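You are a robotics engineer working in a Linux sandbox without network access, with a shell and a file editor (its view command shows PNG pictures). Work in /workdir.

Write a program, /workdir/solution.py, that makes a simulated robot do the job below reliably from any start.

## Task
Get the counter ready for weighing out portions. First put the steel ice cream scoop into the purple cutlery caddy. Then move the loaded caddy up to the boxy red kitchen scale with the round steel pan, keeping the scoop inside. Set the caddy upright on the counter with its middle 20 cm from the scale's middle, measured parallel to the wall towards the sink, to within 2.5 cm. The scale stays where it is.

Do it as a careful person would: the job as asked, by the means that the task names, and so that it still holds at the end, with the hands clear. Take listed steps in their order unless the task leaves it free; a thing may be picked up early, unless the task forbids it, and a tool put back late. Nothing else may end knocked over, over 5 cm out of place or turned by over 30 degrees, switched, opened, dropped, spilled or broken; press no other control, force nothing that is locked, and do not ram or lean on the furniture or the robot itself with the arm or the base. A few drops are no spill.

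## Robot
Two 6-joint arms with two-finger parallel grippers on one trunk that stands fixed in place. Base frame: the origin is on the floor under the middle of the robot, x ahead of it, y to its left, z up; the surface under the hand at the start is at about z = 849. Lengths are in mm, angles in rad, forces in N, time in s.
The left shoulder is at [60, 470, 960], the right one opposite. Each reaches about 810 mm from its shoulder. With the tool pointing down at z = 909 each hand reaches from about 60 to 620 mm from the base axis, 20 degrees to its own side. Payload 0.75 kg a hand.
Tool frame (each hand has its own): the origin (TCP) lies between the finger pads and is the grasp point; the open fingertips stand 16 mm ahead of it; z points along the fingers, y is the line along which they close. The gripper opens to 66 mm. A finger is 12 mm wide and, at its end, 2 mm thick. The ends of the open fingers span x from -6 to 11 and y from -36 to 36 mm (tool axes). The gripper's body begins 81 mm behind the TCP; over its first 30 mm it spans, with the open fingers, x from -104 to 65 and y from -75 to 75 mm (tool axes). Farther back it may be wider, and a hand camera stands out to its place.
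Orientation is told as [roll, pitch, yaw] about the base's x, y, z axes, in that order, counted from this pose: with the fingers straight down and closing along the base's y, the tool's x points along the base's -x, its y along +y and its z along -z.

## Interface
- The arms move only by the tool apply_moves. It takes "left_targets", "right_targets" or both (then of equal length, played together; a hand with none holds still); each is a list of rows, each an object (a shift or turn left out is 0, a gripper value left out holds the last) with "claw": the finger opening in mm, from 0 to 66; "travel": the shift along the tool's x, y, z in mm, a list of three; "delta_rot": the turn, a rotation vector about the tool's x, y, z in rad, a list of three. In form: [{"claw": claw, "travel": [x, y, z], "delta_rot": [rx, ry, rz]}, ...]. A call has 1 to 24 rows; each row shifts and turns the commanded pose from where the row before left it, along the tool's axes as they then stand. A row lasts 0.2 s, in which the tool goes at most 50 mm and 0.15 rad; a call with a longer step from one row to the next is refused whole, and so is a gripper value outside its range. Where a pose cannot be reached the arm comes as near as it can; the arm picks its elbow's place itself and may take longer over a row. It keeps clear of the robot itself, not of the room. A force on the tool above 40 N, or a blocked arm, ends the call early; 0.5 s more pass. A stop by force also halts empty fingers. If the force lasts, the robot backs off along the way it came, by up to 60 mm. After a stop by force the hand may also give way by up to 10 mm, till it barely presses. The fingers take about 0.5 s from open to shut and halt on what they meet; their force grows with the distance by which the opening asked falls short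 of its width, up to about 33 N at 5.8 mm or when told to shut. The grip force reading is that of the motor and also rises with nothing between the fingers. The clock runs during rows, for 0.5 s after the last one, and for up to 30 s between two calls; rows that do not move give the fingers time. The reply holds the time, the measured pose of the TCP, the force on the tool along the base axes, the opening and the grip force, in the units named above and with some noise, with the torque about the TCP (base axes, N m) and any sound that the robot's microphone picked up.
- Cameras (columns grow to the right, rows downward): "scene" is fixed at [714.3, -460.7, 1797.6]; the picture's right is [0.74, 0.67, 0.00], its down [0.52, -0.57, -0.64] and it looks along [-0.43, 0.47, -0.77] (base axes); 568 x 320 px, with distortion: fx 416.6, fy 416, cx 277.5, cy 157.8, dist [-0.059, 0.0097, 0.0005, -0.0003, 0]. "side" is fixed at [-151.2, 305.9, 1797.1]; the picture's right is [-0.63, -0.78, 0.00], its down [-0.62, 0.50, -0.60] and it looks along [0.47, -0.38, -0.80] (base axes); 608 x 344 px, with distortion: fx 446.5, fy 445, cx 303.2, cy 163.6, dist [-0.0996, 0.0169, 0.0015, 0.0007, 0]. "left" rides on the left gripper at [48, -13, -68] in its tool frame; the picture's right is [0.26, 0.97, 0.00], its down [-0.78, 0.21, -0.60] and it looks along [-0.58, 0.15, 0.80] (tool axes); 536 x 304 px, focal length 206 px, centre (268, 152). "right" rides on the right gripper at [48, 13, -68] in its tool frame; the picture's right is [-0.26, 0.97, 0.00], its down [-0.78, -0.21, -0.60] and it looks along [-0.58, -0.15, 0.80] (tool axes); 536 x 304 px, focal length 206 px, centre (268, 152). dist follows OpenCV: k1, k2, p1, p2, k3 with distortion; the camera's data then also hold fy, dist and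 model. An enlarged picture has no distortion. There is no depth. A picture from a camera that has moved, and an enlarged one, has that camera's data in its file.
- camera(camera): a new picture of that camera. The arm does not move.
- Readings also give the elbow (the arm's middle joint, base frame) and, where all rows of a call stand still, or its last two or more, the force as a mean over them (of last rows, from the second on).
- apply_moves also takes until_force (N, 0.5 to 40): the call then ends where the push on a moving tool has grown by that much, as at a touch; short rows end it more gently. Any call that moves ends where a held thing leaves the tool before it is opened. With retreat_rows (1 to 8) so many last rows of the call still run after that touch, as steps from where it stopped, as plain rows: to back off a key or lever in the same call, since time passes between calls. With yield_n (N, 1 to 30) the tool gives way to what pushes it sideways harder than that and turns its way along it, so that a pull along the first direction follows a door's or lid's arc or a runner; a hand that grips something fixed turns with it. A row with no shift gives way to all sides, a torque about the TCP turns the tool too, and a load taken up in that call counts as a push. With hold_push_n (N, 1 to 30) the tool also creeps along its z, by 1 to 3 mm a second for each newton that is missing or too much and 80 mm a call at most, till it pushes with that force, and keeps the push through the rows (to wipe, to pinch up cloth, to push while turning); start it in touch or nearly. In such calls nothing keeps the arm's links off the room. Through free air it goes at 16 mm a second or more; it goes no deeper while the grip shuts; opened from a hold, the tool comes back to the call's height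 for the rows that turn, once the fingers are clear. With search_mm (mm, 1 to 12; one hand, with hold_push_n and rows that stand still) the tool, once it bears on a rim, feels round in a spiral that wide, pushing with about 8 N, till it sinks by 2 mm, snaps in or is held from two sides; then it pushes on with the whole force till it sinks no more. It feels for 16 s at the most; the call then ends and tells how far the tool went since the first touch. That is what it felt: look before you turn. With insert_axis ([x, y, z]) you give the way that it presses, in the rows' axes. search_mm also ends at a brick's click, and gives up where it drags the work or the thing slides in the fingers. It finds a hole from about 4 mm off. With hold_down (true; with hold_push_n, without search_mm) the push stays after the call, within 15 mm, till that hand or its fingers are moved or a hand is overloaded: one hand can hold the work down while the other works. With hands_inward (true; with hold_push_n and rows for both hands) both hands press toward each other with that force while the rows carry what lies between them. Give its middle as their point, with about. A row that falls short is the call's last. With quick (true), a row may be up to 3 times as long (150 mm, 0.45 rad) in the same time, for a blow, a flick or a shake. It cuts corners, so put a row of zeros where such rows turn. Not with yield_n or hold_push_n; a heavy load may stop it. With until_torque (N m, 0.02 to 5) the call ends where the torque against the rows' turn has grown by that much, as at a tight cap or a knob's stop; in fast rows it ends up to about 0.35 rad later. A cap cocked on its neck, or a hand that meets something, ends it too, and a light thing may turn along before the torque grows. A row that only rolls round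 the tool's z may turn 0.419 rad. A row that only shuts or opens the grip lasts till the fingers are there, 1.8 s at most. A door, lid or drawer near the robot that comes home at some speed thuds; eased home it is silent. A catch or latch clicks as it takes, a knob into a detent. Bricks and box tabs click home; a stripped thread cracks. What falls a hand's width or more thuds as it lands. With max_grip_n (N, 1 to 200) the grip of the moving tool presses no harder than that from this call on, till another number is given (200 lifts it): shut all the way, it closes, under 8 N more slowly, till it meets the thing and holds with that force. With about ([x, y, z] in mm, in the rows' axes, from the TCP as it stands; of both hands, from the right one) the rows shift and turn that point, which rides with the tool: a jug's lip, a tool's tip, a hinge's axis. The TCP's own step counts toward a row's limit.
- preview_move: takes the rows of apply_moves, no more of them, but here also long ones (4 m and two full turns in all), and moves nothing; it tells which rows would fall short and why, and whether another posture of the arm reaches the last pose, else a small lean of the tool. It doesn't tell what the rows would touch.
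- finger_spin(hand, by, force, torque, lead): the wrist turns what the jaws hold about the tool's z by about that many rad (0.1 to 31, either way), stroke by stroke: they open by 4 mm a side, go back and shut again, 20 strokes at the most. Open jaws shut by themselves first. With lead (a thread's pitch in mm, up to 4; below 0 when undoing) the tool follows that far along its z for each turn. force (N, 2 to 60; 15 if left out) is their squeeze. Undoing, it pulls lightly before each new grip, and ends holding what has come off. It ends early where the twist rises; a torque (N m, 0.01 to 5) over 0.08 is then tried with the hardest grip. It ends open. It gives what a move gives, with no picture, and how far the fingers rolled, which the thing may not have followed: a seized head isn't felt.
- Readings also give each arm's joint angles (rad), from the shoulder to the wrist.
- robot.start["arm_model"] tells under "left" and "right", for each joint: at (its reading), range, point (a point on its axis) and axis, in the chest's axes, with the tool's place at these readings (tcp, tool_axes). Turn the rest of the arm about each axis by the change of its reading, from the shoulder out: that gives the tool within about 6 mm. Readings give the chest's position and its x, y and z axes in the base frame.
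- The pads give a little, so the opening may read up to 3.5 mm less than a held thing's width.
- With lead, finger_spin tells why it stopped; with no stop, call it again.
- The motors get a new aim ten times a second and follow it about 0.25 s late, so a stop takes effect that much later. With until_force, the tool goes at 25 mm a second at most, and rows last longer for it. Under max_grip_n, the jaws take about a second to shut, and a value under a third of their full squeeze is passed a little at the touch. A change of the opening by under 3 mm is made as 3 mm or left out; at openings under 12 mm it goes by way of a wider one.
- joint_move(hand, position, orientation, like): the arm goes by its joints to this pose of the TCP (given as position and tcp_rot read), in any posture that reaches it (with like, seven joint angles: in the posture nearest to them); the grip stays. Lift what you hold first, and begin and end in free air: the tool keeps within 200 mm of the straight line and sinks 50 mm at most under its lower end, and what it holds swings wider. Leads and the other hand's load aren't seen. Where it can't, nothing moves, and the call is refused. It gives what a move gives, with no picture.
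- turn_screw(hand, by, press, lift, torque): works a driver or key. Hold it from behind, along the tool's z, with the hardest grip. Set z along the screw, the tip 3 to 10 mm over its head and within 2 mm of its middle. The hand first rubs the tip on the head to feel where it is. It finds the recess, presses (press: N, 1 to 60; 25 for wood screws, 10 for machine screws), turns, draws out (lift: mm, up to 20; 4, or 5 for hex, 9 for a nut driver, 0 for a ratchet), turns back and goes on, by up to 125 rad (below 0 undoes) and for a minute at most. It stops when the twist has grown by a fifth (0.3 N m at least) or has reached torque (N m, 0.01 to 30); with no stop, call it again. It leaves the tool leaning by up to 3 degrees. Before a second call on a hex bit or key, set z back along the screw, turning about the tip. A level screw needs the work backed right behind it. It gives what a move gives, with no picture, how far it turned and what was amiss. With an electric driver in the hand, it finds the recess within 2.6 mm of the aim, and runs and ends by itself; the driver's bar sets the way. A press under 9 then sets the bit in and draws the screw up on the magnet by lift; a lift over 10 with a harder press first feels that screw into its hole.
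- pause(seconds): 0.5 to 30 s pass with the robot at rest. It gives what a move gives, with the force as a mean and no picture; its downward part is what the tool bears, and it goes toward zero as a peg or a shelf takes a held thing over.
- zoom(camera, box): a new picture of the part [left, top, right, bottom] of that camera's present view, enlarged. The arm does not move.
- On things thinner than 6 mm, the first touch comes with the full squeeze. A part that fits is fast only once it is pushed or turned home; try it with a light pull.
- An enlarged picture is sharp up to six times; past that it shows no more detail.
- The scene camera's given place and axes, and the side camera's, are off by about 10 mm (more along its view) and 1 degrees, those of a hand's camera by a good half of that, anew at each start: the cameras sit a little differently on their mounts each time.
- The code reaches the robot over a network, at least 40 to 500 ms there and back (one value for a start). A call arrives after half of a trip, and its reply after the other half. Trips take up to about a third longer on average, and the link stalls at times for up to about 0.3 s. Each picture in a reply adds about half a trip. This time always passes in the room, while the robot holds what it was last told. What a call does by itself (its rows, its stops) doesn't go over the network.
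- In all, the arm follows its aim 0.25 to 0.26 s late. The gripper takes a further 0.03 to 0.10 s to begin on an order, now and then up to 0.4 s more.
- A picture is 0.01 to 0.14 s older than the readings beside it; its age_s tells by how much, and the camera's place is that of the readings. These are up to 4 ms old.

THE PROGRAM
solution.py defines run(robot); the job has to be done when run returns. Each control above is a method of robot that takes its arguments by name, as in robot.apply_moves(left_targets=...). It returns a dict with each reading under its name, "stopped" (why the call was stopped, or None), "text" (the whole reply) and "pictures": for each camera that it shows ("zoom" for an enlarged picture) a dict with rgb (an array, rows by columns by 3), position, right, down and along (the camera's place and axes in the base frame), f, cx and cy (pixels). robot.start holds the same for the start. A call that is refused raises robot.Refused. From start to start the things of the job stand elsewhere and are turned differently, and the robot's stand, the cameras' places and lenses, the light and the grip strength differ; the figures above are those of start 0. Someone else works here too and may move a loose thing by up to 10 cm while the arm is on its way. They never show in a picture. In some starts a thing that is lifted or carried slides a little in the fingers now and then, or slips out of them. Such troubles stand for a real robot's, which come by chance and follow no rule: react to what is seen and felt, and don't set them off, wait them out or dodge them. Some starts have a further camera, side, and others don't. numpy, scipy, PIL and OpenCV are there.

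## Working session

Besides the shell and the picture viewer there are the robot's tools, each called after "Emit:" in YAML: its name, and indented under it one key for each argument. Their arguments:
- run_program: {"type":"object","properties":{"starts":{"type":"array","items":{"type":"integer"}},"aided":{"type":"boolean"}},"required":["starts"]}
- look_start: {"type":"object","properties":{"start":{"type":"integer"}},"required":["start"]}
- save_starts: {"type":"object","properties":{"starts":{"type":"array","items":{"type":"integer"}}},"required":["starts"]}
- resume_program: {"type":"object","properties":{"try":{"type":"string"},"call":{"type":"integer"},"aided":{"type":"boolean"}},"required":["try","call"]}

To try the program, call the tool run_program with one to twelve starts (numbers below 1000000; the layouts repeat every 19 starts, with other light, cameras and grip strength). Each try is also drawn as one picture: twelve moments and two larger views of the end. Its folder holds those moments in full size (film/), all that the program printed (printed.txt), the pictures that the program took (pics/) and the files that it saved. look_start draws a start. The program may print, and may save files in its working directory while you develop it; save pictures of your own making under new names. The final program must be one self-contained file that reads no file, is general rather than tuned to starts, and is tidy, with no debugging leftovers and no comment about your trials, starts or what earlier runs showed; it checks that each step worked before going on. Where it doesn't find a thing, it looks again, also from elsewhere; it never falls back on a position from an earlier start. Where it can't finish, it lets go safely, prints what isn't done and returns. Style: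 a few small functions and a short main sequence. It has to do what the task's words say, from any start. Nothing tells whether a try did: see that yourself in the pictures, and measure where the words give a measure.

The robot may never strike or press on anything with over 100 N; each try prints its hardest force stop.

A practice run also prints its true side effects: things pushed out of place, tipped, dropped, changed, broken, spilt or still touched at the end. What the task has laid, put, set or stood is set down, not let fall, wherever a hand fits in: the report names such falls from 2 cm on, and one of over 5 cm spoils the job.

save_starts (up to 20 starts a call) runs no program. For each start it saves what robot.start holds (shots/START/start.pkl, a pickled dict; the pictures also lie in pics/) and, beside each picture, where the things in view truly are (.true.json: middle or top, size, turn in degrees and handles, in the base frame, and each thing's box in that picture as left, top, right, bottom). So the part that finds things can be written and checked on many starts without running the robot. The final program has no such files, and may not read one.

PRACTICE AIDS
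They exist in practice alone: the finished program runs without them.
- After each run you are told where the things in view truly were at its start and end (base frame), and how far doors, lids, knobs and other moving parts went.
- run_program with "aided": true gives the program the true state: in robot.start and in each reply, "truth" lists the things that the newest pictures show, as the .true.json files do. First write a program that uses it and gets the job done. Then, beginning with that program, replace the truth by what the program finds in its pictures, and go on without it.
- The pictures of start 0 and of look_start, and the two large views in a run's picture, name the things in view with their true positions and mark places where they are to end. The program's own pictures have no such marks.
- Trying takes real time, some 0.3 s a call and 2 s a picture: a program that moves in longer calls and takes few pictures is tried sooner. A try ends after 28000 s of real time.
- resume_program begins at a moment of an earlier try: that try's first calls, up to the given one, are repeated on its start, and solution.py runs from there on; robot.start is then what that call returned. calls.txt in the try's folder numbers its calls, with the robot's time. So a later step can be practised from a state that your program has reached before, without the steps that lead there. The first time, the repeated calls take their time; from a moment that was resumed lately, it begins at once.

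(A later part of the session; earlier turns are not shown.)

View /workdir/v/a.png

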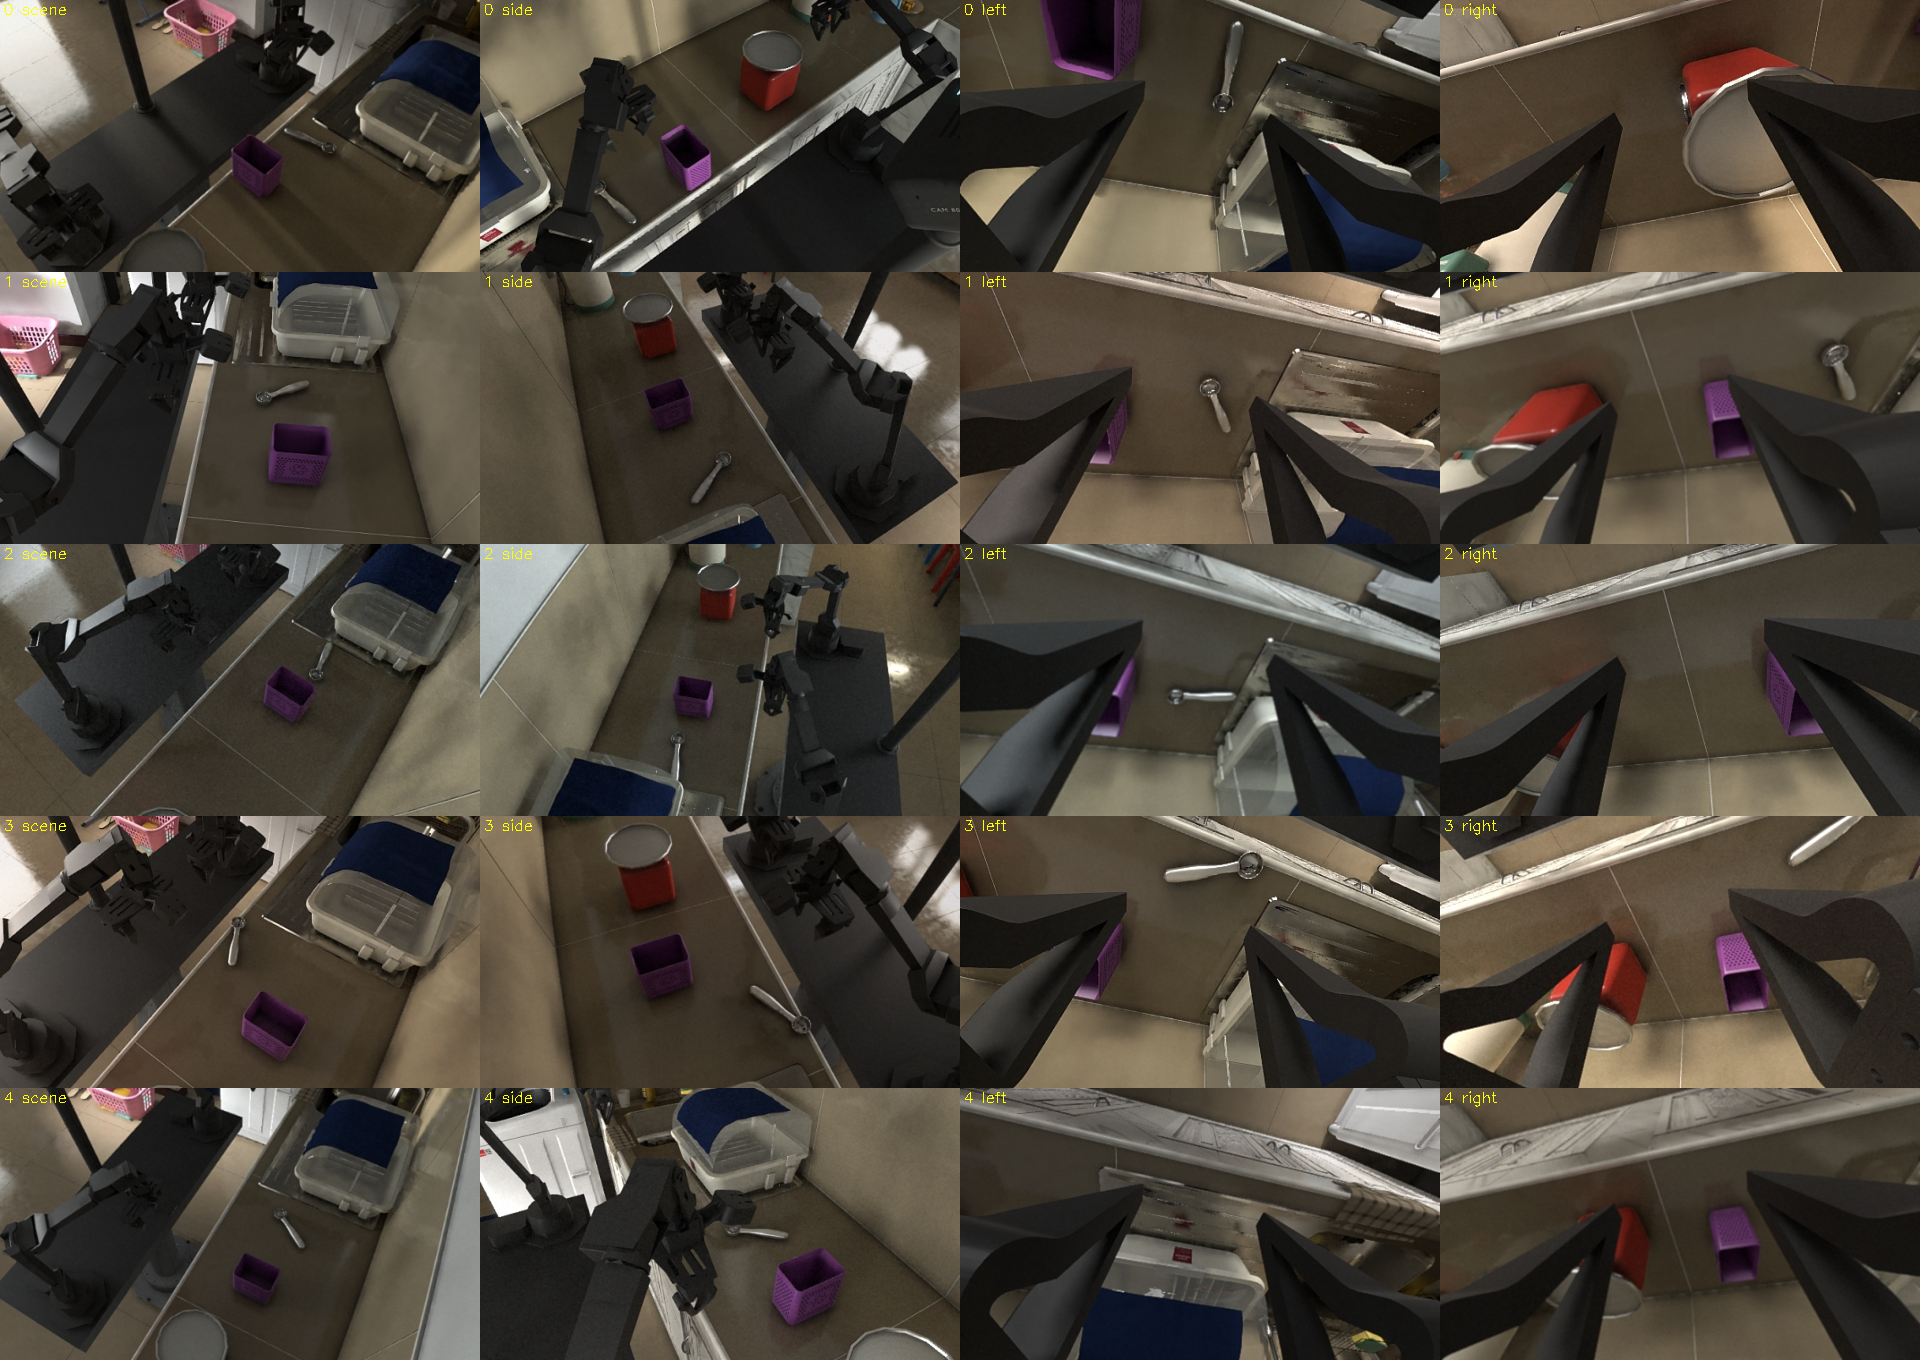

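View /workdir/v/b.png

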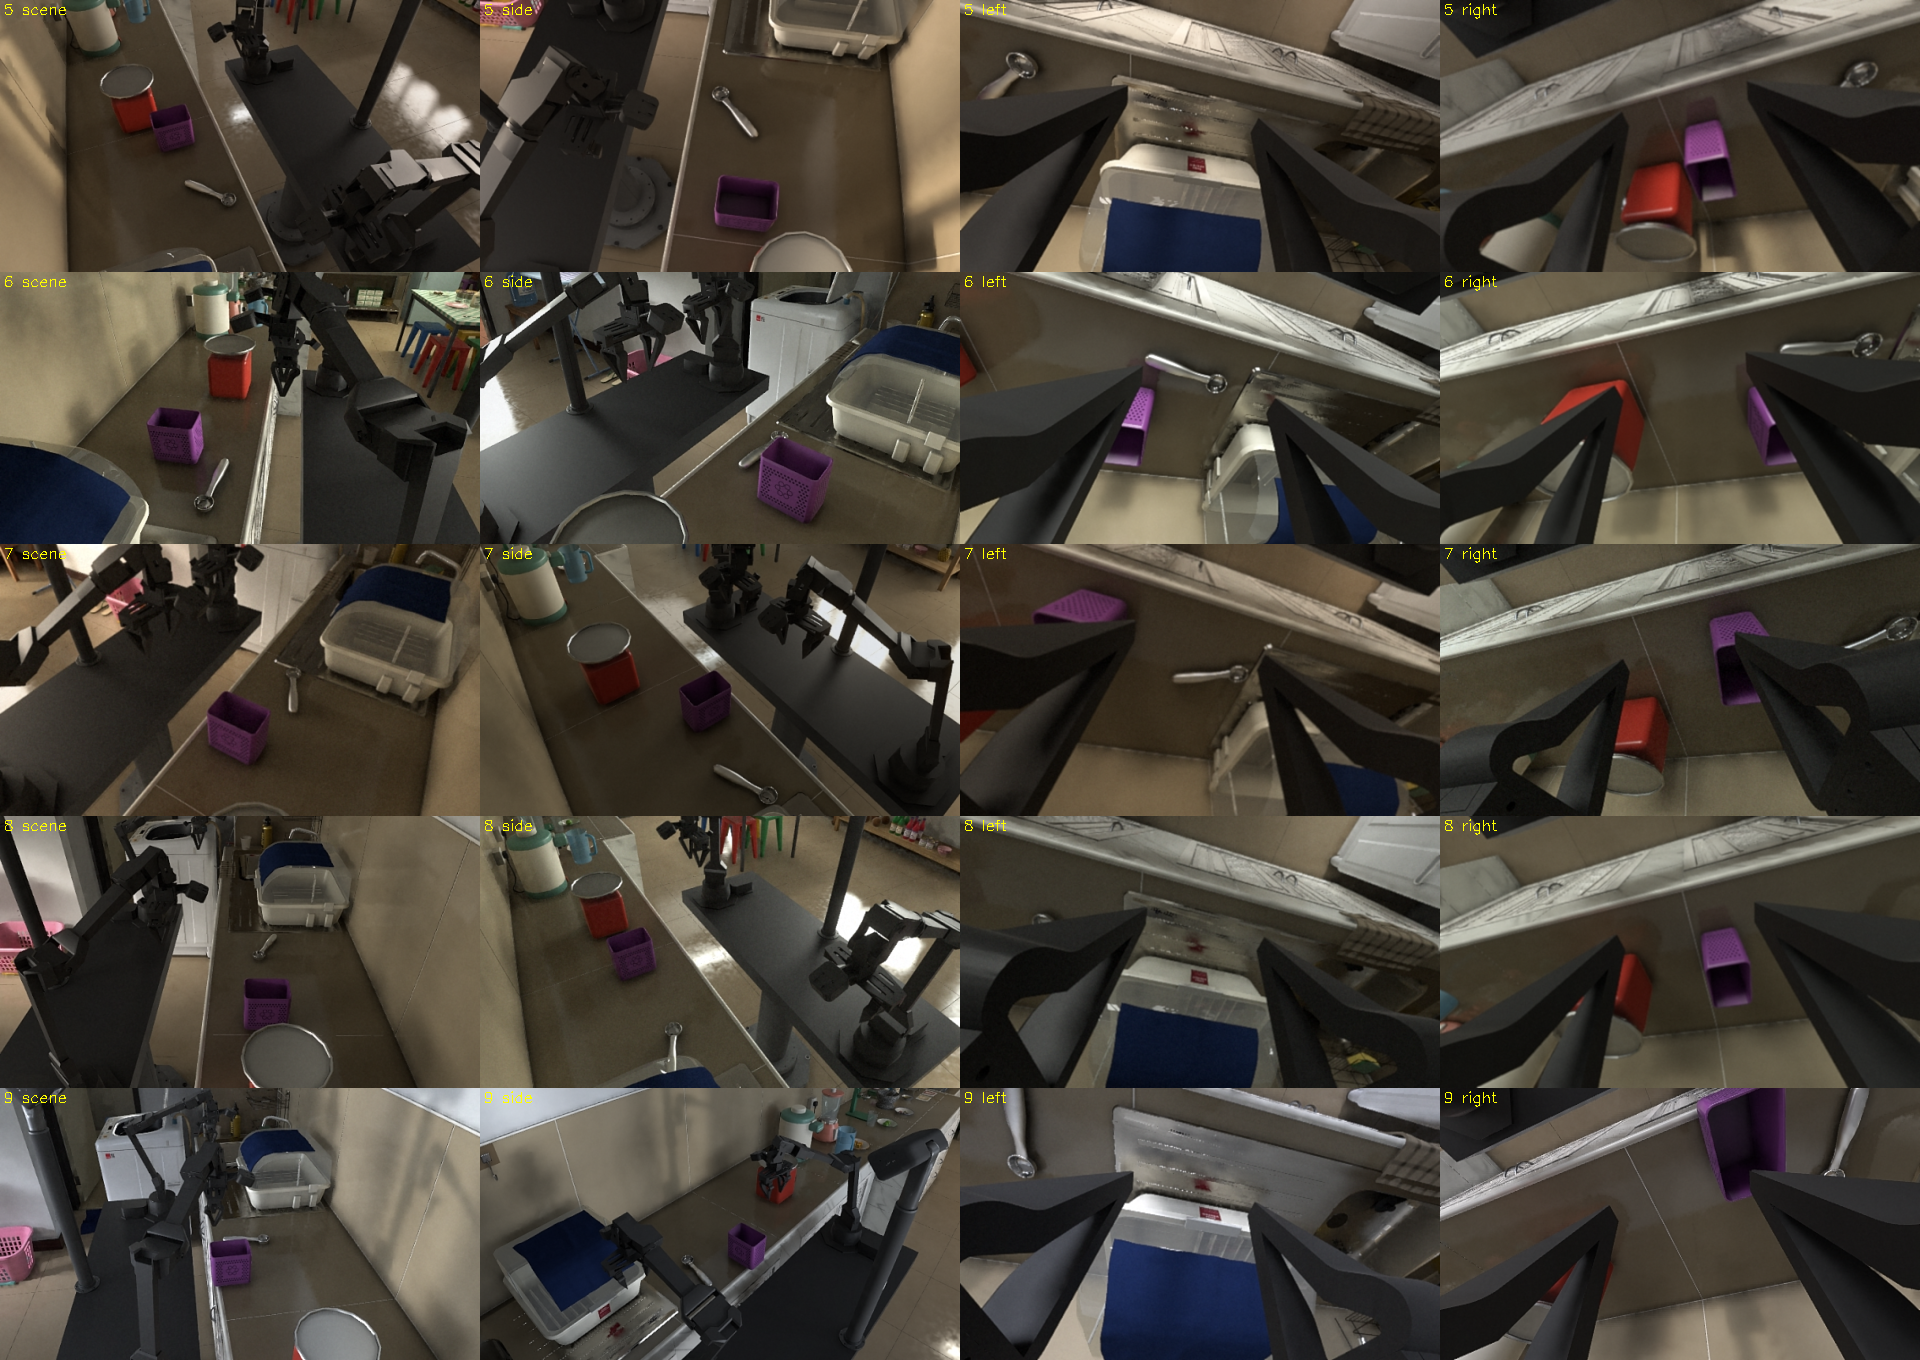

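View /workdir/v/c.png

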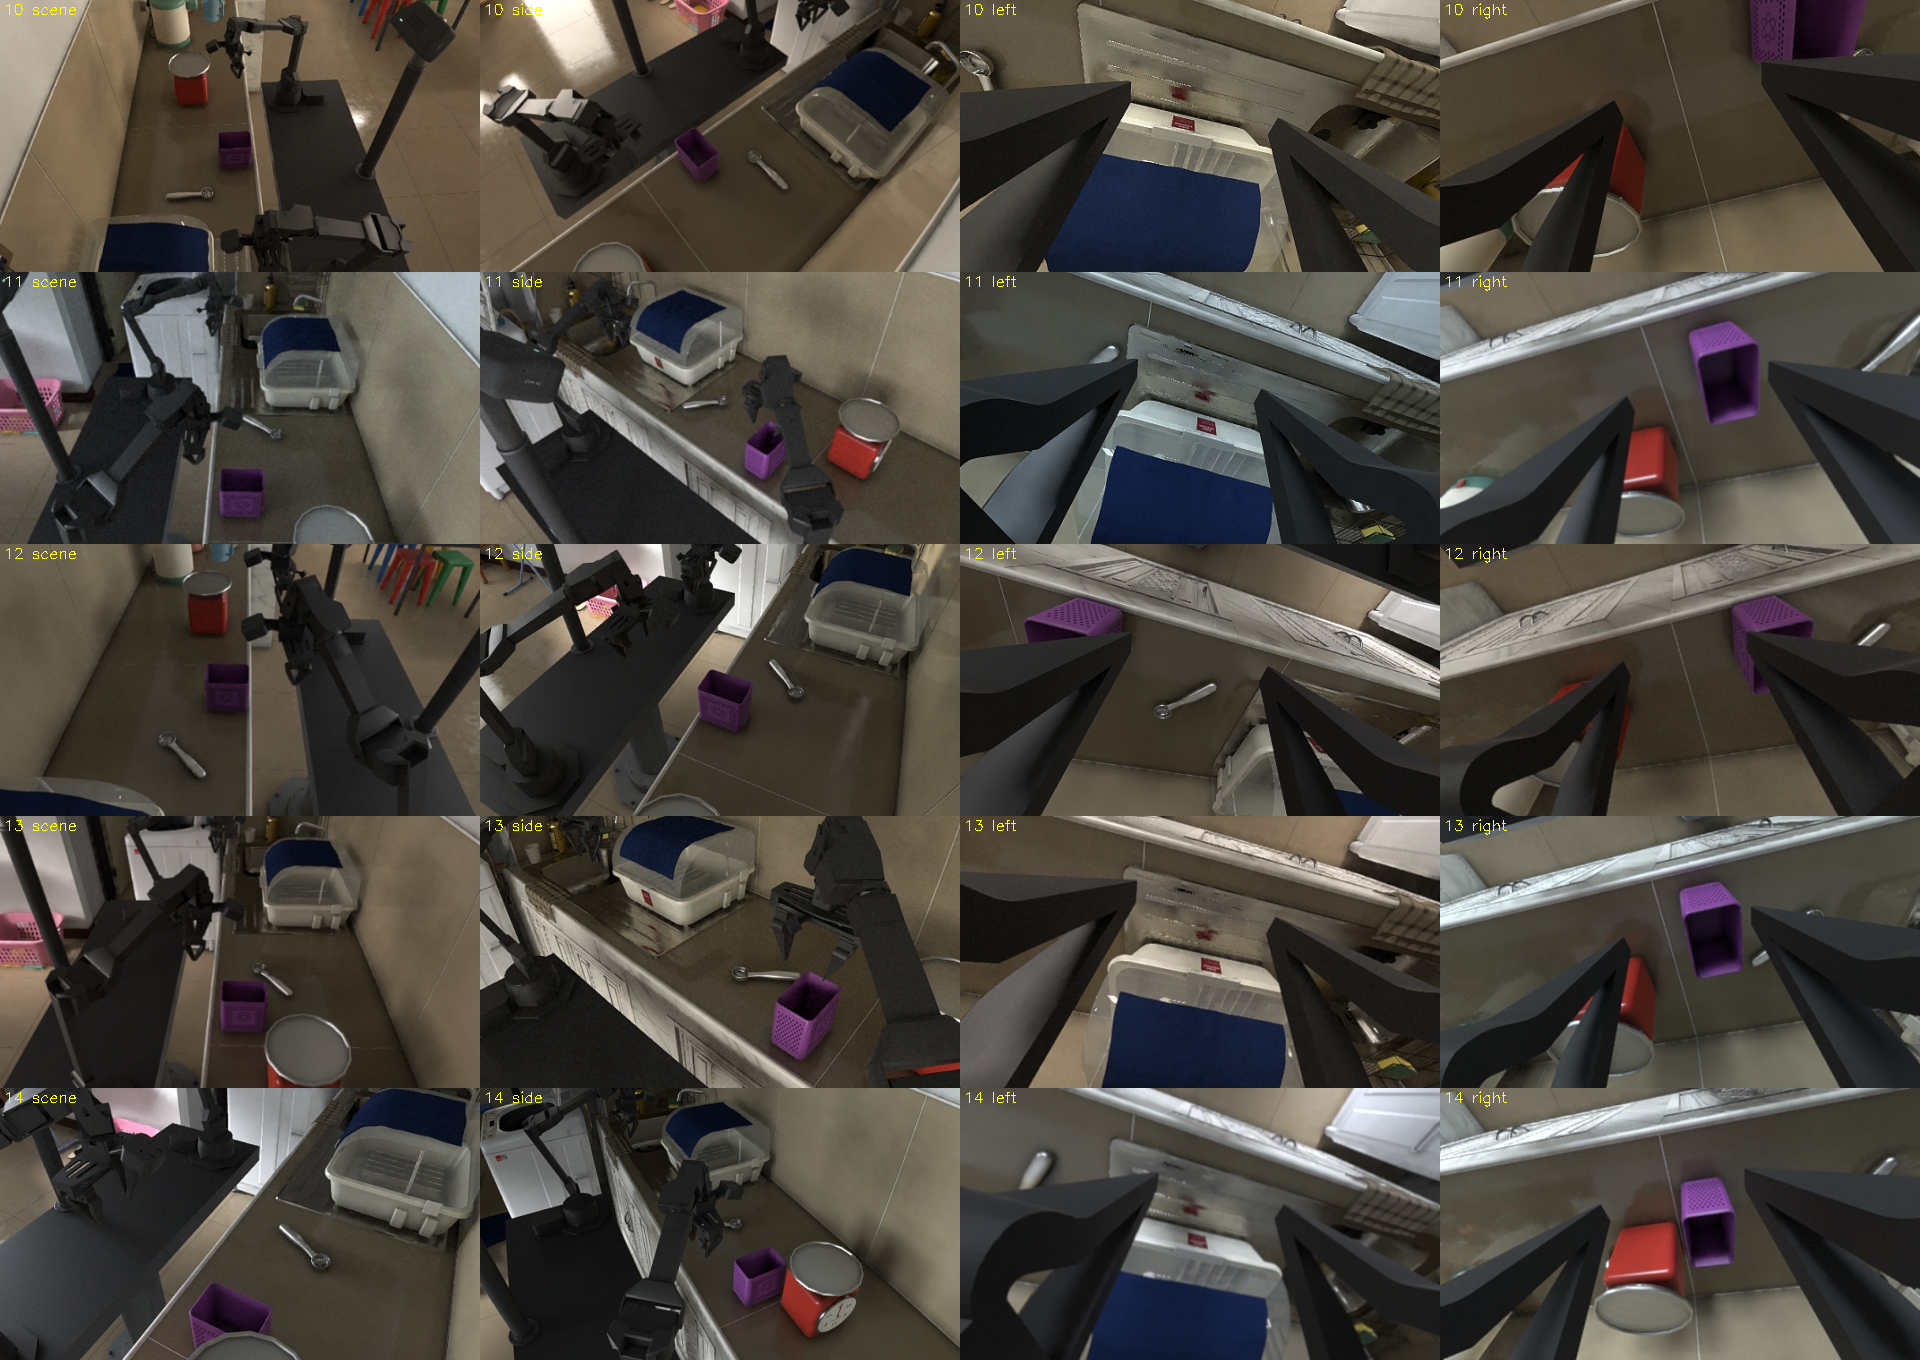

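View /workdir/v/d.png

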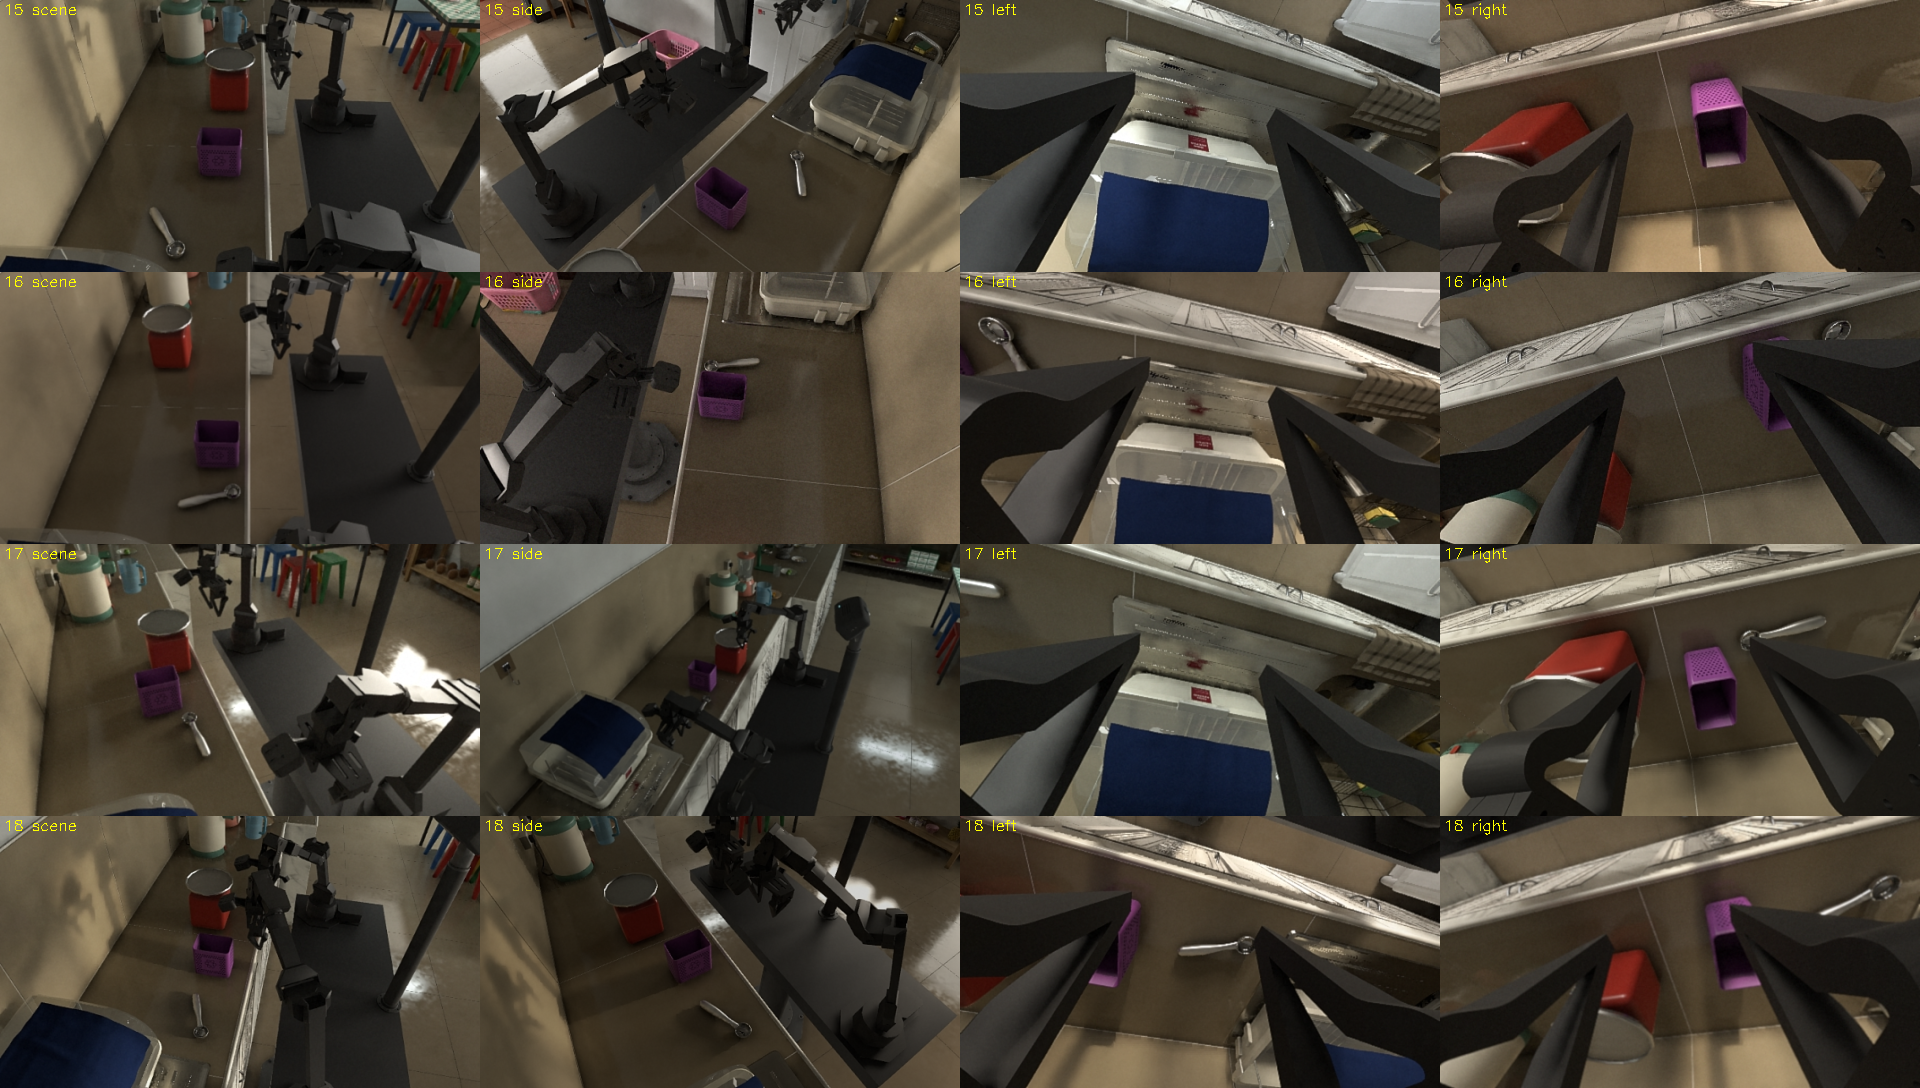

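```bash
cd /workdir; python3 - <<'E'
import pickle, json, glob, numpy as np
for s in range(19):
    d=pickle.load(open(f'shots/{s}/start.pkl','rb'))
    T={}
    for f in glob.glob(f'shots/{s}/pics/*.true.json'):
        for t in json.load(open(f))['things']: T[t['name']]=t
    L=np.array(d['arm_model']['left']['point'][1][:2]);R=np.array(d['arm_model']['right']['point'][1][:2])
    h=np.array(T['ice cream scoop']['handles'][0][:2]);c=np.array(T['purple cutlery caddy']['centre'][:2])
    g=np.array(T['scale pan']['centre'][:2])+[0,200] if 'scale pan' in T else np.array([np.nan]*2)
    n=lambda a:'%4.0f'%np.linalg.norm(a)
    print(s,L,R,d['chest position'],'handle L,R',n(h-L),n(h-R),'yaw',T['ice cream scoop']['yaw'],' caddy',c,n(c-L),n(c-R),' goal',g,n(g-L),n(g-R), [d['pictures'][k]['rgb'].shape[:2]+(d['pictures'][k]['f'],) for k in ('scene','left')])
E
cat > solution.py <<'E'
import numpy as np, pickle, time
from scipy.spatial.transform import Rotation as Rot
R0=np.diag([-1.,1,-1])
def pose(r,h): return np.array(r[h+'_position']), Rot.from_euler('xyz',r[h+'_tcp_rot']).as_matrix()@R0
def run(robot):
    print([a for a in dir(robot) if not a.startswith('_')])
    print(robot.start.keys())
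    print(robot.start.get('truth'))
    t=time.time()
    r=robot.apply_moves(left_targets=[{'travel':[0,0,0]}]*2)
    print(time.time()-t, r['text'], list(r['pictures']), r.keys())
    for k in range(3):
        t=time.time()
        r=robot.apply_moves(left_targets=[{'travel':[-20,0,0]}]*2+[{}]*2)
        print(time.time()-t, r['t'], r['left_position'], r['left_tcp_rot'], r['left_contact_force'],list(r['pictures']))
    for k in range(3):
        r=robot.apply_moves(left_targets=[{}]*2)
        print(r['t'], r['left_position'], r['left_tcp_rot'], r['left_contact_force'],list(r['pictures']))
    t=time.time()
    r=robot.preview_move(left_targets=[{'travel':[-400,0,0]}])
    print(time.time()-t,r)
    t=time.time()
    r=robot.camera(camera='left'); print(time.time()-t,r['text'],list(r['pictures']),r.keys())
    t=time.time()
    r=robot.zoom(camera='left',box=[200,0,400,150]); print(time.time()-t,r['text'],{k:(v if k!='rgb' else v.shape) for k,v in r['pictures']['zoom'].items()})
    r=robot.zoom(camera='side',box=[300,20,440,160]); print(r['text'],{k:(v if k!='rgb' else v.shape) for k,v in r['pictures']['zoom'].items()})
    r=robot.zoom(camera='side',box=[210,140,320,250])
    r=robot.zoom(camera='scene',box=[320,130,420,200])
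    t=time.time()
    r=robot.joint_move(hand='left',position=[350,250,1100],orientation=[0,0,0.5]); print(time.time()-t,r['text'])
    r=robot.pause(seconds=0.5); print(r['text'])
E
```

```text
0 [ 60. 470.] [  60. -470.] [-0.2, 0.1, 960.0] handle L,R  344  778 yaw 11.0  caddy [336.  29.]  520  570  goal [ 420. -184.]  747  460 [(320, 568, 416.6), (304, 536, 205.7)]
1 [ 60. 470.] [  60. -470.] [-0.0, 0.1, 959.9] handle L,R  516  866 yaw -148.0  caddy [525. -41.]  691  633  goal [ 467. -225.]  805  475 [(320, 568, 415.6), (304, 536, 205.7)]
2 [ 60. 470.] [  60. -470.] [0.1, 0.0, 959.9] handle L,R  542  880 yaw -79.0  caddy [555. -14.]  692  673  goal [nan nan]  nan  nan [(320, 568, 355.6), (304, 536, 205.7)]
3 [ 60. 470.] [  60. -470.] [-0.2, -0.2, 959.9] handle L,R  469  615 yaw 117.0  caddy [556. -76.]  738  633  goal [ 517. -214.]  823  524 [(320, 568, 356.4), (304, 536, 205.7)]
4 [ 60. 470.] [  60. -470.] [-0.0, -0.0, 960.0] handle L,R  700  823 yaw 145.0  caddy [ 598. -142.]  815  630  goal [ 542. -242.]  860  533 [(320, 568, 416.6), (304, 536, 205.7)]
5 [ 60. 470.] [  60. -470.] [0.1, -0.2, 959.9] handle L,R  601  704 yaw 134.0  caddy [ 533. -169.]  795  561  goal [ 645. -137.]  843  673 [(320, 568, 356.1), (304, 536, 205.7)]
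6 [ 60. 470.] [  60. -470.] [0.1, 0.0, 960.0] handle L,R  489  691 yaw 83.0  caddy [552.  62.]  639  725  goal [ 471. -133.]  730  531 [(320, 568, 340.5), (304, 536, 205.7)]
7 [ 60. 470.] [  60. -470.] [-0.1, 0.1, 960.1] handle L,R  529  777 yaw 112.0  caddy [428. -43.]  631  564  goal [ 621. -139.]  828  651 [(320, 568, 373.1), (304, 536, 205.7)]
8 [ 60. 470.] [  60. -470.] [0.1, -0.0, 959.9] handle L,R  583  884 yaw -117.0  caddy [ 551. -187.]  820  567  goal [ 572. -286.]  913  544 [(320, 568, 416.6), (304, 536, 205.7)]
9 [ 60. 470.] [  60. -470.] [-0.0, 0.1, 960.1] handle L,R  435  689 yaw -11.0  caddy [309. -53.]  579  486  goal [nan nan]  nan  nan [(320, 568, 416.6), (304, 536, 205.7)]
10 [ 60. 470.] [  60. -470.] [0.1, -0.1, 960.1] handle L,R  652  758 yaw -179.0  caddy [348. -92.]  631  475  goal [ 536. -308.]  912  503 [(320, 568, 416.6), (304, 536, 205.7)]
11 [ 60. 470.] [  60. -470.] [-0.1, -0.0, 959.9] handle L,R  454  837 yaw -39.0  caddy [ 419. -120.]  691  501  goal [ 639. -150.]  848  662 [(320, 568, 416.6), (304, 536, 205.7)]
12 [ 60. 470.] [  60. -470.] [-0.2, -0.1, 959.9] handle L,R  551  787 yaw -43.0  caddy [432. -76.]  661  542  goal [ 533. -311.]  913  499 [(320, 568, 365.0), (304, 536, 205.7)]
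13 [ 60. 470.] [  60. -470.] [-0.0, -0.1, 960.0] handle L,R  683  669 yaw 130.0  caddy [ 416. -155.]  719  475  goal [ 558. -199.]  834  567 [(320, 568, 416.6), (304, 536, 205.7)]
14 [ 60. 470.] [  60. -470.] [-0.1, -0.1, 960.0] handle L,R  512  770 yaw -30.0  caddy [ 487. -181.]  779  516  goal [ 592. -129.]  801  632 [(320, 568, 416.6), (304, 536, 205.7)]
15 [ 60. 470.] [  60. -470.] [0.0, 0.0, 960.0] handle L,R  680  788 yaw 125.0  caddy [ 464. -151.]  741  515  goal [ 455. -343.]  904  415 [(320, 568, 416.6), (304, 536, 205.7)]
16 [ 60. 470.] [  60. -470.] [0.0, 0.2, 960.1] handle L,R  564  758 yaw -164.0  caddy [457. -33.]  641  590  goal [nan nan]  nan  nan [(320, 568, 416.6), (304, 536, 205.7)]
17 [ 60. 470.] [  60. -470.] [0.1, 0.2, 960.0] handle L,R  541  643 yaw -86.0  caddy [ 501. -160.]  769  539  goal [ 424. -187.]  751  461 [(320, 568, 393.0), (304, 536, 205.7)]
18 [ 60. 470.] [  60. -470.] [0.1, -0.1, 960.1] handle L,R  507  756 yaw 113.0  caddy [453. -26.]  633  593  goal [ 537. -109.]  750  598 [(320, 568, 416.6), (304, 536, 205.7)]
```

Emit:
run_program:
  starts: [0]
  aided: true

```text
start 0: the program ran to its end; ended at 14 s after 15 calls; force stops 0; side effects: none; picture: runs/002_start0/film.png
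truly, at the start (base frame, mm): ice cream scoop middle [374.0, 267.0, 862.0], turned 11.0 degrees; purple cutlery caddy middle [336.0, 29.0, 915.0], turned 0.0 degrees; tiled counter top [540.0, -500.0, 850.0], turned 0.0 degrees; scale pan middle [420.0, -384.0, 1047.0], slid to -0.0 (shut -2.0, open 16.0); dial scale middle [420.0, -388.0, 934.0], turned 0.0 degrees
truly, at the end (base frame, mm): ice cream scoop middle [374.0, 267.0, 862.0], turned 11.0 degrees; purple cutlery caddy middle [336.0, 29.0, 915.0], turned 0.0 degrees; tiled counter top [540.0, -500.0, 850.0], turned 0.0 degrees; scale pan middle [420.0, -384.0, 1047.0], slid to -0.0 (shut -2.0, open 16.0); dial scale middle [420.0, -388.0, 934.0], turned 0.0 degrees; drainer cover middle [539.0, 578.0, 1071.0], turned to -0.0 degrees (shut 0.0, open 112.0); blue dish cloth middle [589.0, 568.0, 1112.0], its own corners [[459.0, 428.0, 1038.0], [745.0, 428.0, 1127.0], [745.0, 705.0, 1125.0], [460.0, 704.0, 1042.0]], 86% lying open
truly, parts that move: scale pan slides from -2 (shut) to 16 (open) mm: -0 at the start, -0 to -0 on the way, -0 at the end; drainer cover turns from 0 (shut) to 112 (open) degrees: -0 at the start, -0 to -0 on the way, -0 at the end
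[150.0, 158.0, 170.0], 'yaw': 0.0, 'tilt': 0, 'foot_top_z': [849.0, 1019.0]}, {'name': 'drainer cover', 'centre': [539.0, 578.0, 1071.0], 'handles': [[440.0, 578.0, 983.0]], 'moves': 'turns', 'axis': [0.0, 1.0, 0.0], 'pivot': [668.0, 578.0, 1129.0], 'now': -0.0, 'shut_open': [0.0, 112.0]}], 'pictures': {}}
0.4440321922302246 taken ['left'] dict_keys(['stopped', 'text', 'taken', 'truth', 'pictures'])
0.4601469039916992 2.03 times; it has an f, cx and cy of its own {'position': array([ 310.2,  174.6, 1258.8]), 'right': array([-0.2557,  0.9668,  0.001 ]), 'down': array([0.7763, 0.2047, 0.5961]), 'along': array([ 0.5761,  0.1531, -0.8029]), 'f': 416.8, 'cx': 203.1, 'cy': 308.1, 'age_s': 0.086, 'rgb': (304, 536, 3)}
2.41 times; it has an f, cx and cy of its own {'position': array([-151.2,  305.9, 1797.1]), 'right': array([-0.6267, -0.7792,  0.    ]), 'down': array([-0.6229,  0.501 , -0.6009]), 'along': array([ 0.4682, -0.3766, -0.7993]), 'f': 1074.2, 'cx': 139.9, 'cy': 354.2, 'age_s': 0.101, 'rgb': (346, 608, 3)}
1.4116442203521729 t: 12.6
left_position: [352.8, 246.0, 1087.8]
left_tcp_rot: [0.033, 0.016, 0.496]
left_contact_force: [13.4, -10.8, 8.0]
left_moment: [0.14, 0.28, -0.04]
left_width: 66.0
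left_finger_force: 0.0
left_joint angles: [0.653, 0.061, 0.0, 1.403, 0.002, 1.714, 1.148]
left_elbow: [121.9, 423.0, 1256.1]
right_position: [300.4, -469.8, 1158.3]
right_tcp_rot: [-0.002, 0.007, 0.0]
right_contact_force: [0.2, -1.0, 0.4]
right_moment: [0.06, 0.04, 0.03]
right_width: 66.0
right_finger_force: 0.0
right_joint angles: [0.003, -0.337, 0.0, 1.585, -0.002, 1.901, 0.002]
right_elbow: [17.1, -470.0, 1262.8]
chest position: [-0.2, 0.1, 960.0]
chest axes: [[1.0, 0.0, 0.0], [0.0, 1.0, 0.0], [0.0, 0.0, 1.0]]
t: 13.8
left_position: [351.8, 246.6, 1087.1]
left_tcp_rot: [0.033, 0.016, 0.497]
left_contact_force: [12.1, -10.2, 7.0]
left_mean force: [12.92, -10.82, 7.18]
left_moment: [0.14, 0.26, -0.04]
left_width: 66.0
left_finger_force: 0.2
left_joint angles: [0.653, 0.058, 0.0, 1.41, 0.002, 1.71, 1.148]
left_elbow: [120.8, 422.9, 1255.9]
right_position: [300.4, -469.8, 1158.3]
right_tcp_rot: [-0.002, 0.007, 0.0]
right_contact_force: [-0.3, -1.0, 0.2]
right_mean force: [-0.12, -0.98, 0.06]
right_moment: [0.07, 0.07, 0.08]
right_width: 66.0
right_finger_force: 0.2
right_joint angles: [0.003, -0.337, 0.0, 1.585, -0.002, 1.901, 0.002]
right_elbow: [17.1, -470.0, 1262.8]
chest position: [-0.2, 0.1, 960.0]
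chest axes: [[1.0, 0.0, 0.0], [0.0, 1.0, 0.0], [0.0, 0.0, 1.0]]
```

```bash
cd /workdir; cut -c1-900 runs/002_start0/printed.txt | head -60; ls -R runs/002_start0; cat runs/002_start0/calls.txt | cut -c1-200
```

```text
['Refused', 'start']
dict_keys(['stopped', 'text', 't', 'left_position', 'left_tcp_rot', 'left_contact_force', 'left_moment', 'left_width', 'left_finger_force', 'left_joint angles', 'left_elbow', 'right_position', 'right_tcp_rot', 'right_contact_force', 'right_moment', 'right_width', 'right_finger_force', 'right_joint angles', 'right_elbow', 'chest position', 'chest axes', 'truth', 'pictures', 'arm_model'])
[{'name': 'ice cream scoop', 'centre': [374.0, 267.0, 862.0], 'size': [190.0, 48.0, 26.0], 'yaw': 11.0, 'tilt': 0, 'foot_top_z': [849.0, 875.0], 'handles': [[332.0, 259.0, 862.0]]}, {'name': 'purple cutlery caddy', 'centre': [336.0, 29.0, 915.0], 'size': [135.0, 90.0, 132.0], 'yaw': 0.0, 'tilt': 0, 'foot_top_z': [849.0, 981.0]}, {'name': 'tiled counter', 'top': [540.0, -500.0, 850.0], 'size': [500.0, 1560.0], 'yaw': 0.0}, {'name': 'scale pan', 'centre': [420.0, -384.0, 1047.0], 'moves': 'slides', 'axis': [0.0, 0.0, -1.0], 'now': -0.0, 'shut_open': [-2.0, 16.0]}, {'name': 'dial scale', 'centre': [420.0, -388.0, 934.0], 'size': [150.0, 158.0, 170.0], 'yaw': 0.0, 'tilt': 0, 'foot_top_z': [849.0, 1019.0]}]
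0.5642216205596924 t: 1.1
left_position: [302.9, 185.1, 1189.8]
left_tcp_rot: [0.009, 0.007, 0.0]
left_contact_force: [3.9, -3.5, 5.5]
left_mean force: [3.31, -3.38, 5.76]
left_moment: [0.05, 0.08, 0.02]
left_width: 66.0
left_finger_force: 0.1
left_joint angles: [0.866, 0.187, 0.0, 0.876, 0.0, 2.089, 0.864]
left_elbow: [133.9, 382.8, 1243.9]
right_position: [300.3, -470.2, 1158.4]
right_tcp_rot: [-0.002, 0.007, -0.002]
right_contact_force: [-0.3, -1.2, 0.5]
right_mean force: [0.21, -1.52, 0.41]
right_moment: [0.07, 0.04, 0.07]
right_width: 66.0
right_finger_force: 0.1
right_joint angles: [0.002, -0.337, 0.0, 1.585, -0.002, 1.901, 0.002]
right_elbow: [17.1, -470.0, 1262.8]
left joints allow a turn about the tool's z of: [3.84, -2.094]
chest position: [-0.2, 0.1, 960.0]
chest axes: [[1.0, 0.0, 0.0], [0.0, 1.0, 0.0], [0.0, 0.0, 1.0]] [] dict_keys(['stopped', 'text', 't', 'left_position', 'left_tcp_rot', 'left_contact_force', 'left_mean force', 'left_moment', 'left_width', 'left_finger_force', 'left_joint angles', 'left_elbow', 'right_position', 'right_tcp_rot', 'right_contact_force', 'right_mean force', 'right_moment', 'right_width', 'right_finger_force', 'right_joint angles', 'right_elbow', "left joints allow a turn about the tool's z of", 'chest position', 'chest axes', 'truth', 'pictures'])
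0.7678589820861816 2.7 [339.2, 186.0, 1194.2] [0.003, 0.003, 0.0] [-15.6, 14.6, -18.9] []
0.5747673511505127 3.8 [353.4, 186.8, 1193.0] [0.002, 0.002, 0.0] [1.5, -2.5, 5.8] []
0.49406981468200684 4.8 [357.2, 187.2, 1192.1] [0.0, 0.002, 0.0] [-14.4, 13.3, -18.1] []
6.0 [357.6, 187.5, 1192.0] [0.0, 0.002, 0.0] [-5.5, 3.2, -3.5] []
7.1 [357.7, 187.6, 1191.9] [0.0, 0.002, 0.0] [-4.5, 2.7, -3.1] []
8.3 [357.6, 187.6, 1191.8] [0.0, 0.002, 0.0] [-4.3, 3.0, -2.5] []
0.2298259735107422 {'stopped': None, 'text': 'left hand would fall short: row 1 (row 1: joint 5 at its end (1 is at the shoulder); short by 396.0 mm and 0.0 rad; no clear posture reaches the last pose from here)', 'left hand would fall short': 'row 1 (row 1: joint 5 at its end (1 is at the shoulder); short by 396.0 mm and 0.0 rad; no clear posture reaches the last pose from here)', 'truth': [{'name': 'ice cream scoop', 'centre': [374.0, 267.0, 862.0], 'size': [190.0, 48.0, 26.0], 'yaw': 11.0, 'tilt': 0, 'foot_top_z': [849.0, 875.0], 'handles': [[332.0, 259.0, 862.0]]}, {'name': 'purple cutlery caddy', 'centre': [336.0, 29.0, 915.0], 'size': [135.0, 90.0, 132.0], 'yaw': 0.0, 'tilt': 0, 'foot_top_z': [849.0, 981.0]}, {'name': 'tiled counter', 'top': [540.0, -500.0, 850.0], 'size': [500.0, 1560.0], 'yaw': 0.0}, {'name': 'scale pan', 'centre': [420.0, -384.0, 1047.0], 'moves': 'slides', 'axi
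0.4440321922302246 taken ['left'] dict_keys(['stopped', 'text', 'taken', 'truth', 'pictures'])
0.4601469039916992 2.03 times; it has an f, cx and cy of its own {'position': array([ 310.2,  174.6, 1258.8]), 'right': array([-0.2557,  0.9668,  0.001 ]), 'down': array([0.7763, 0.2047, 0.5961]), 'along': array([ 0.5761,  0.1531, -0.8029]), 'f': 416.8, 'cx': 203.1, 'cy': 308.1, 'age_s': 0.086, 'rgb': (304, 536, 3)}
2.41 times; it has an f, cx and cy of its own {'position': array([-151.2,  305.9, 1797.1]), 'right': array([-0.6267, -0.7792,  0.    ]), 'down': array([-0.6229,  0.501 , -0.6009]), 'along': array([ 0.4682, -0.3766, -0.7993]), 'f': 1074.2, 'cx': 139.9, 'cy': 354.2, 'age_s': 0.101, 'rgb': (346, 608, 3)}
1.4116442203521729 t: 12.6
left_position: [352.8, 246.0, 1087.8]
left_tcp_rot: [0.033, 0.016, 0.496]
left_contact_force: [13.4, -10.8, 8.0]
left_moment: [0.14, 0.28, -0.04]
left_width: 66.0
left_finger_force: 0.0
left_joint angles: [0.653, 0.061, 0.0, 1.403, 0.002, 1.714, 1.148]
left_elbow: [121.9, 423.0, 1256.1]
right_position: [300.4, -469.8, 1158.3]
right_tcp_rot: [-0.002, 0.007, 0.0]
right_contact_force: [0.2, -1.0, 0.4]
right_moment: [0.06, 0.04, 0.03]
right_width: 66.0
right_finger_force: 0.0
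right_joint angles: [0.003, -0.337, 0.0, 1.585, -0.002, 1.901, 0.002]
right_elbow: [17.1, -470.0, 1262.8]
chest position: [-0.2, 0.1, 960.0]
chest axes: [[1.0, 0.0, 0.0], [0.0, 1.0, 0.0], [0.0, 0.0, 1.0]]
t: 13.8
left_position: [351.8, 246.6, 1087.1]
left_tcp_rot: [0.033, 0.016, 0.497]
left_contact_force: [12.1, -10.2, 7.0]
left_mean force: [12.92, -10.82, 7.18]
left_moment: [0.14, 0.26, -0.04]
runs/002_start0:
calls.txt
film
film.png
pics
printed.txt
solution.py

runs/002_start0/film:
00_0s.png
01_0s.png
02_6s.png
03_6s.png
04_6s.png
05_6s.png
06_13s.png
07_13s.png
08_13s.png
09_13s.png
10_14s.png
11_14s.png

runs/002_start0/pics:
000_left.json
000_left.png
000_right.json
000_right.png
000_scene.json
000_scene.png
000_side.json
000_side.png
010_left.json
010_left.png
011_zoom.json
011_zoom.png
012_zoom.json
012_zoom.png
013_zoom.json
013_zoom.png
014_zoom.json
014_zoom.png
1 1.1 s apply_moves
2 2.7 s apply_moves
3 3.8 s apply_moves
4 4.8 s apply_moves
5 6.0 s apply_moves
6 7.1 s apply_moves
7 8.3 s apply_moves
8 8.6 s preview_move
9 8.8 s camera
10 9.2 s zoom
11 9.6 s zoom
12 10.1 s zoom
13 10.5 s zoom
14 12.6 s joint_move
15 13.8 s pause
```

```bash
cd /workdir; python3 - <<'E'
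import cv2, numpy as np
ims=[cv2.imread(f'runs/002_start0/pics/{n}_zoom.png') for n in ('011','012','013','014')]
print([i.shape for i in ims])
ims=[cv2.resize(i,(608,344)) for i in ims]
cv2.imwrite('v/a.png',np.vstack([np.hstack(ims[:2]),np.hstack(ims[2:])]))
E
```

```text
[(304, 536, 3), (346, 608, 3), (346, 608, 3), (319, 568, 3)]
```

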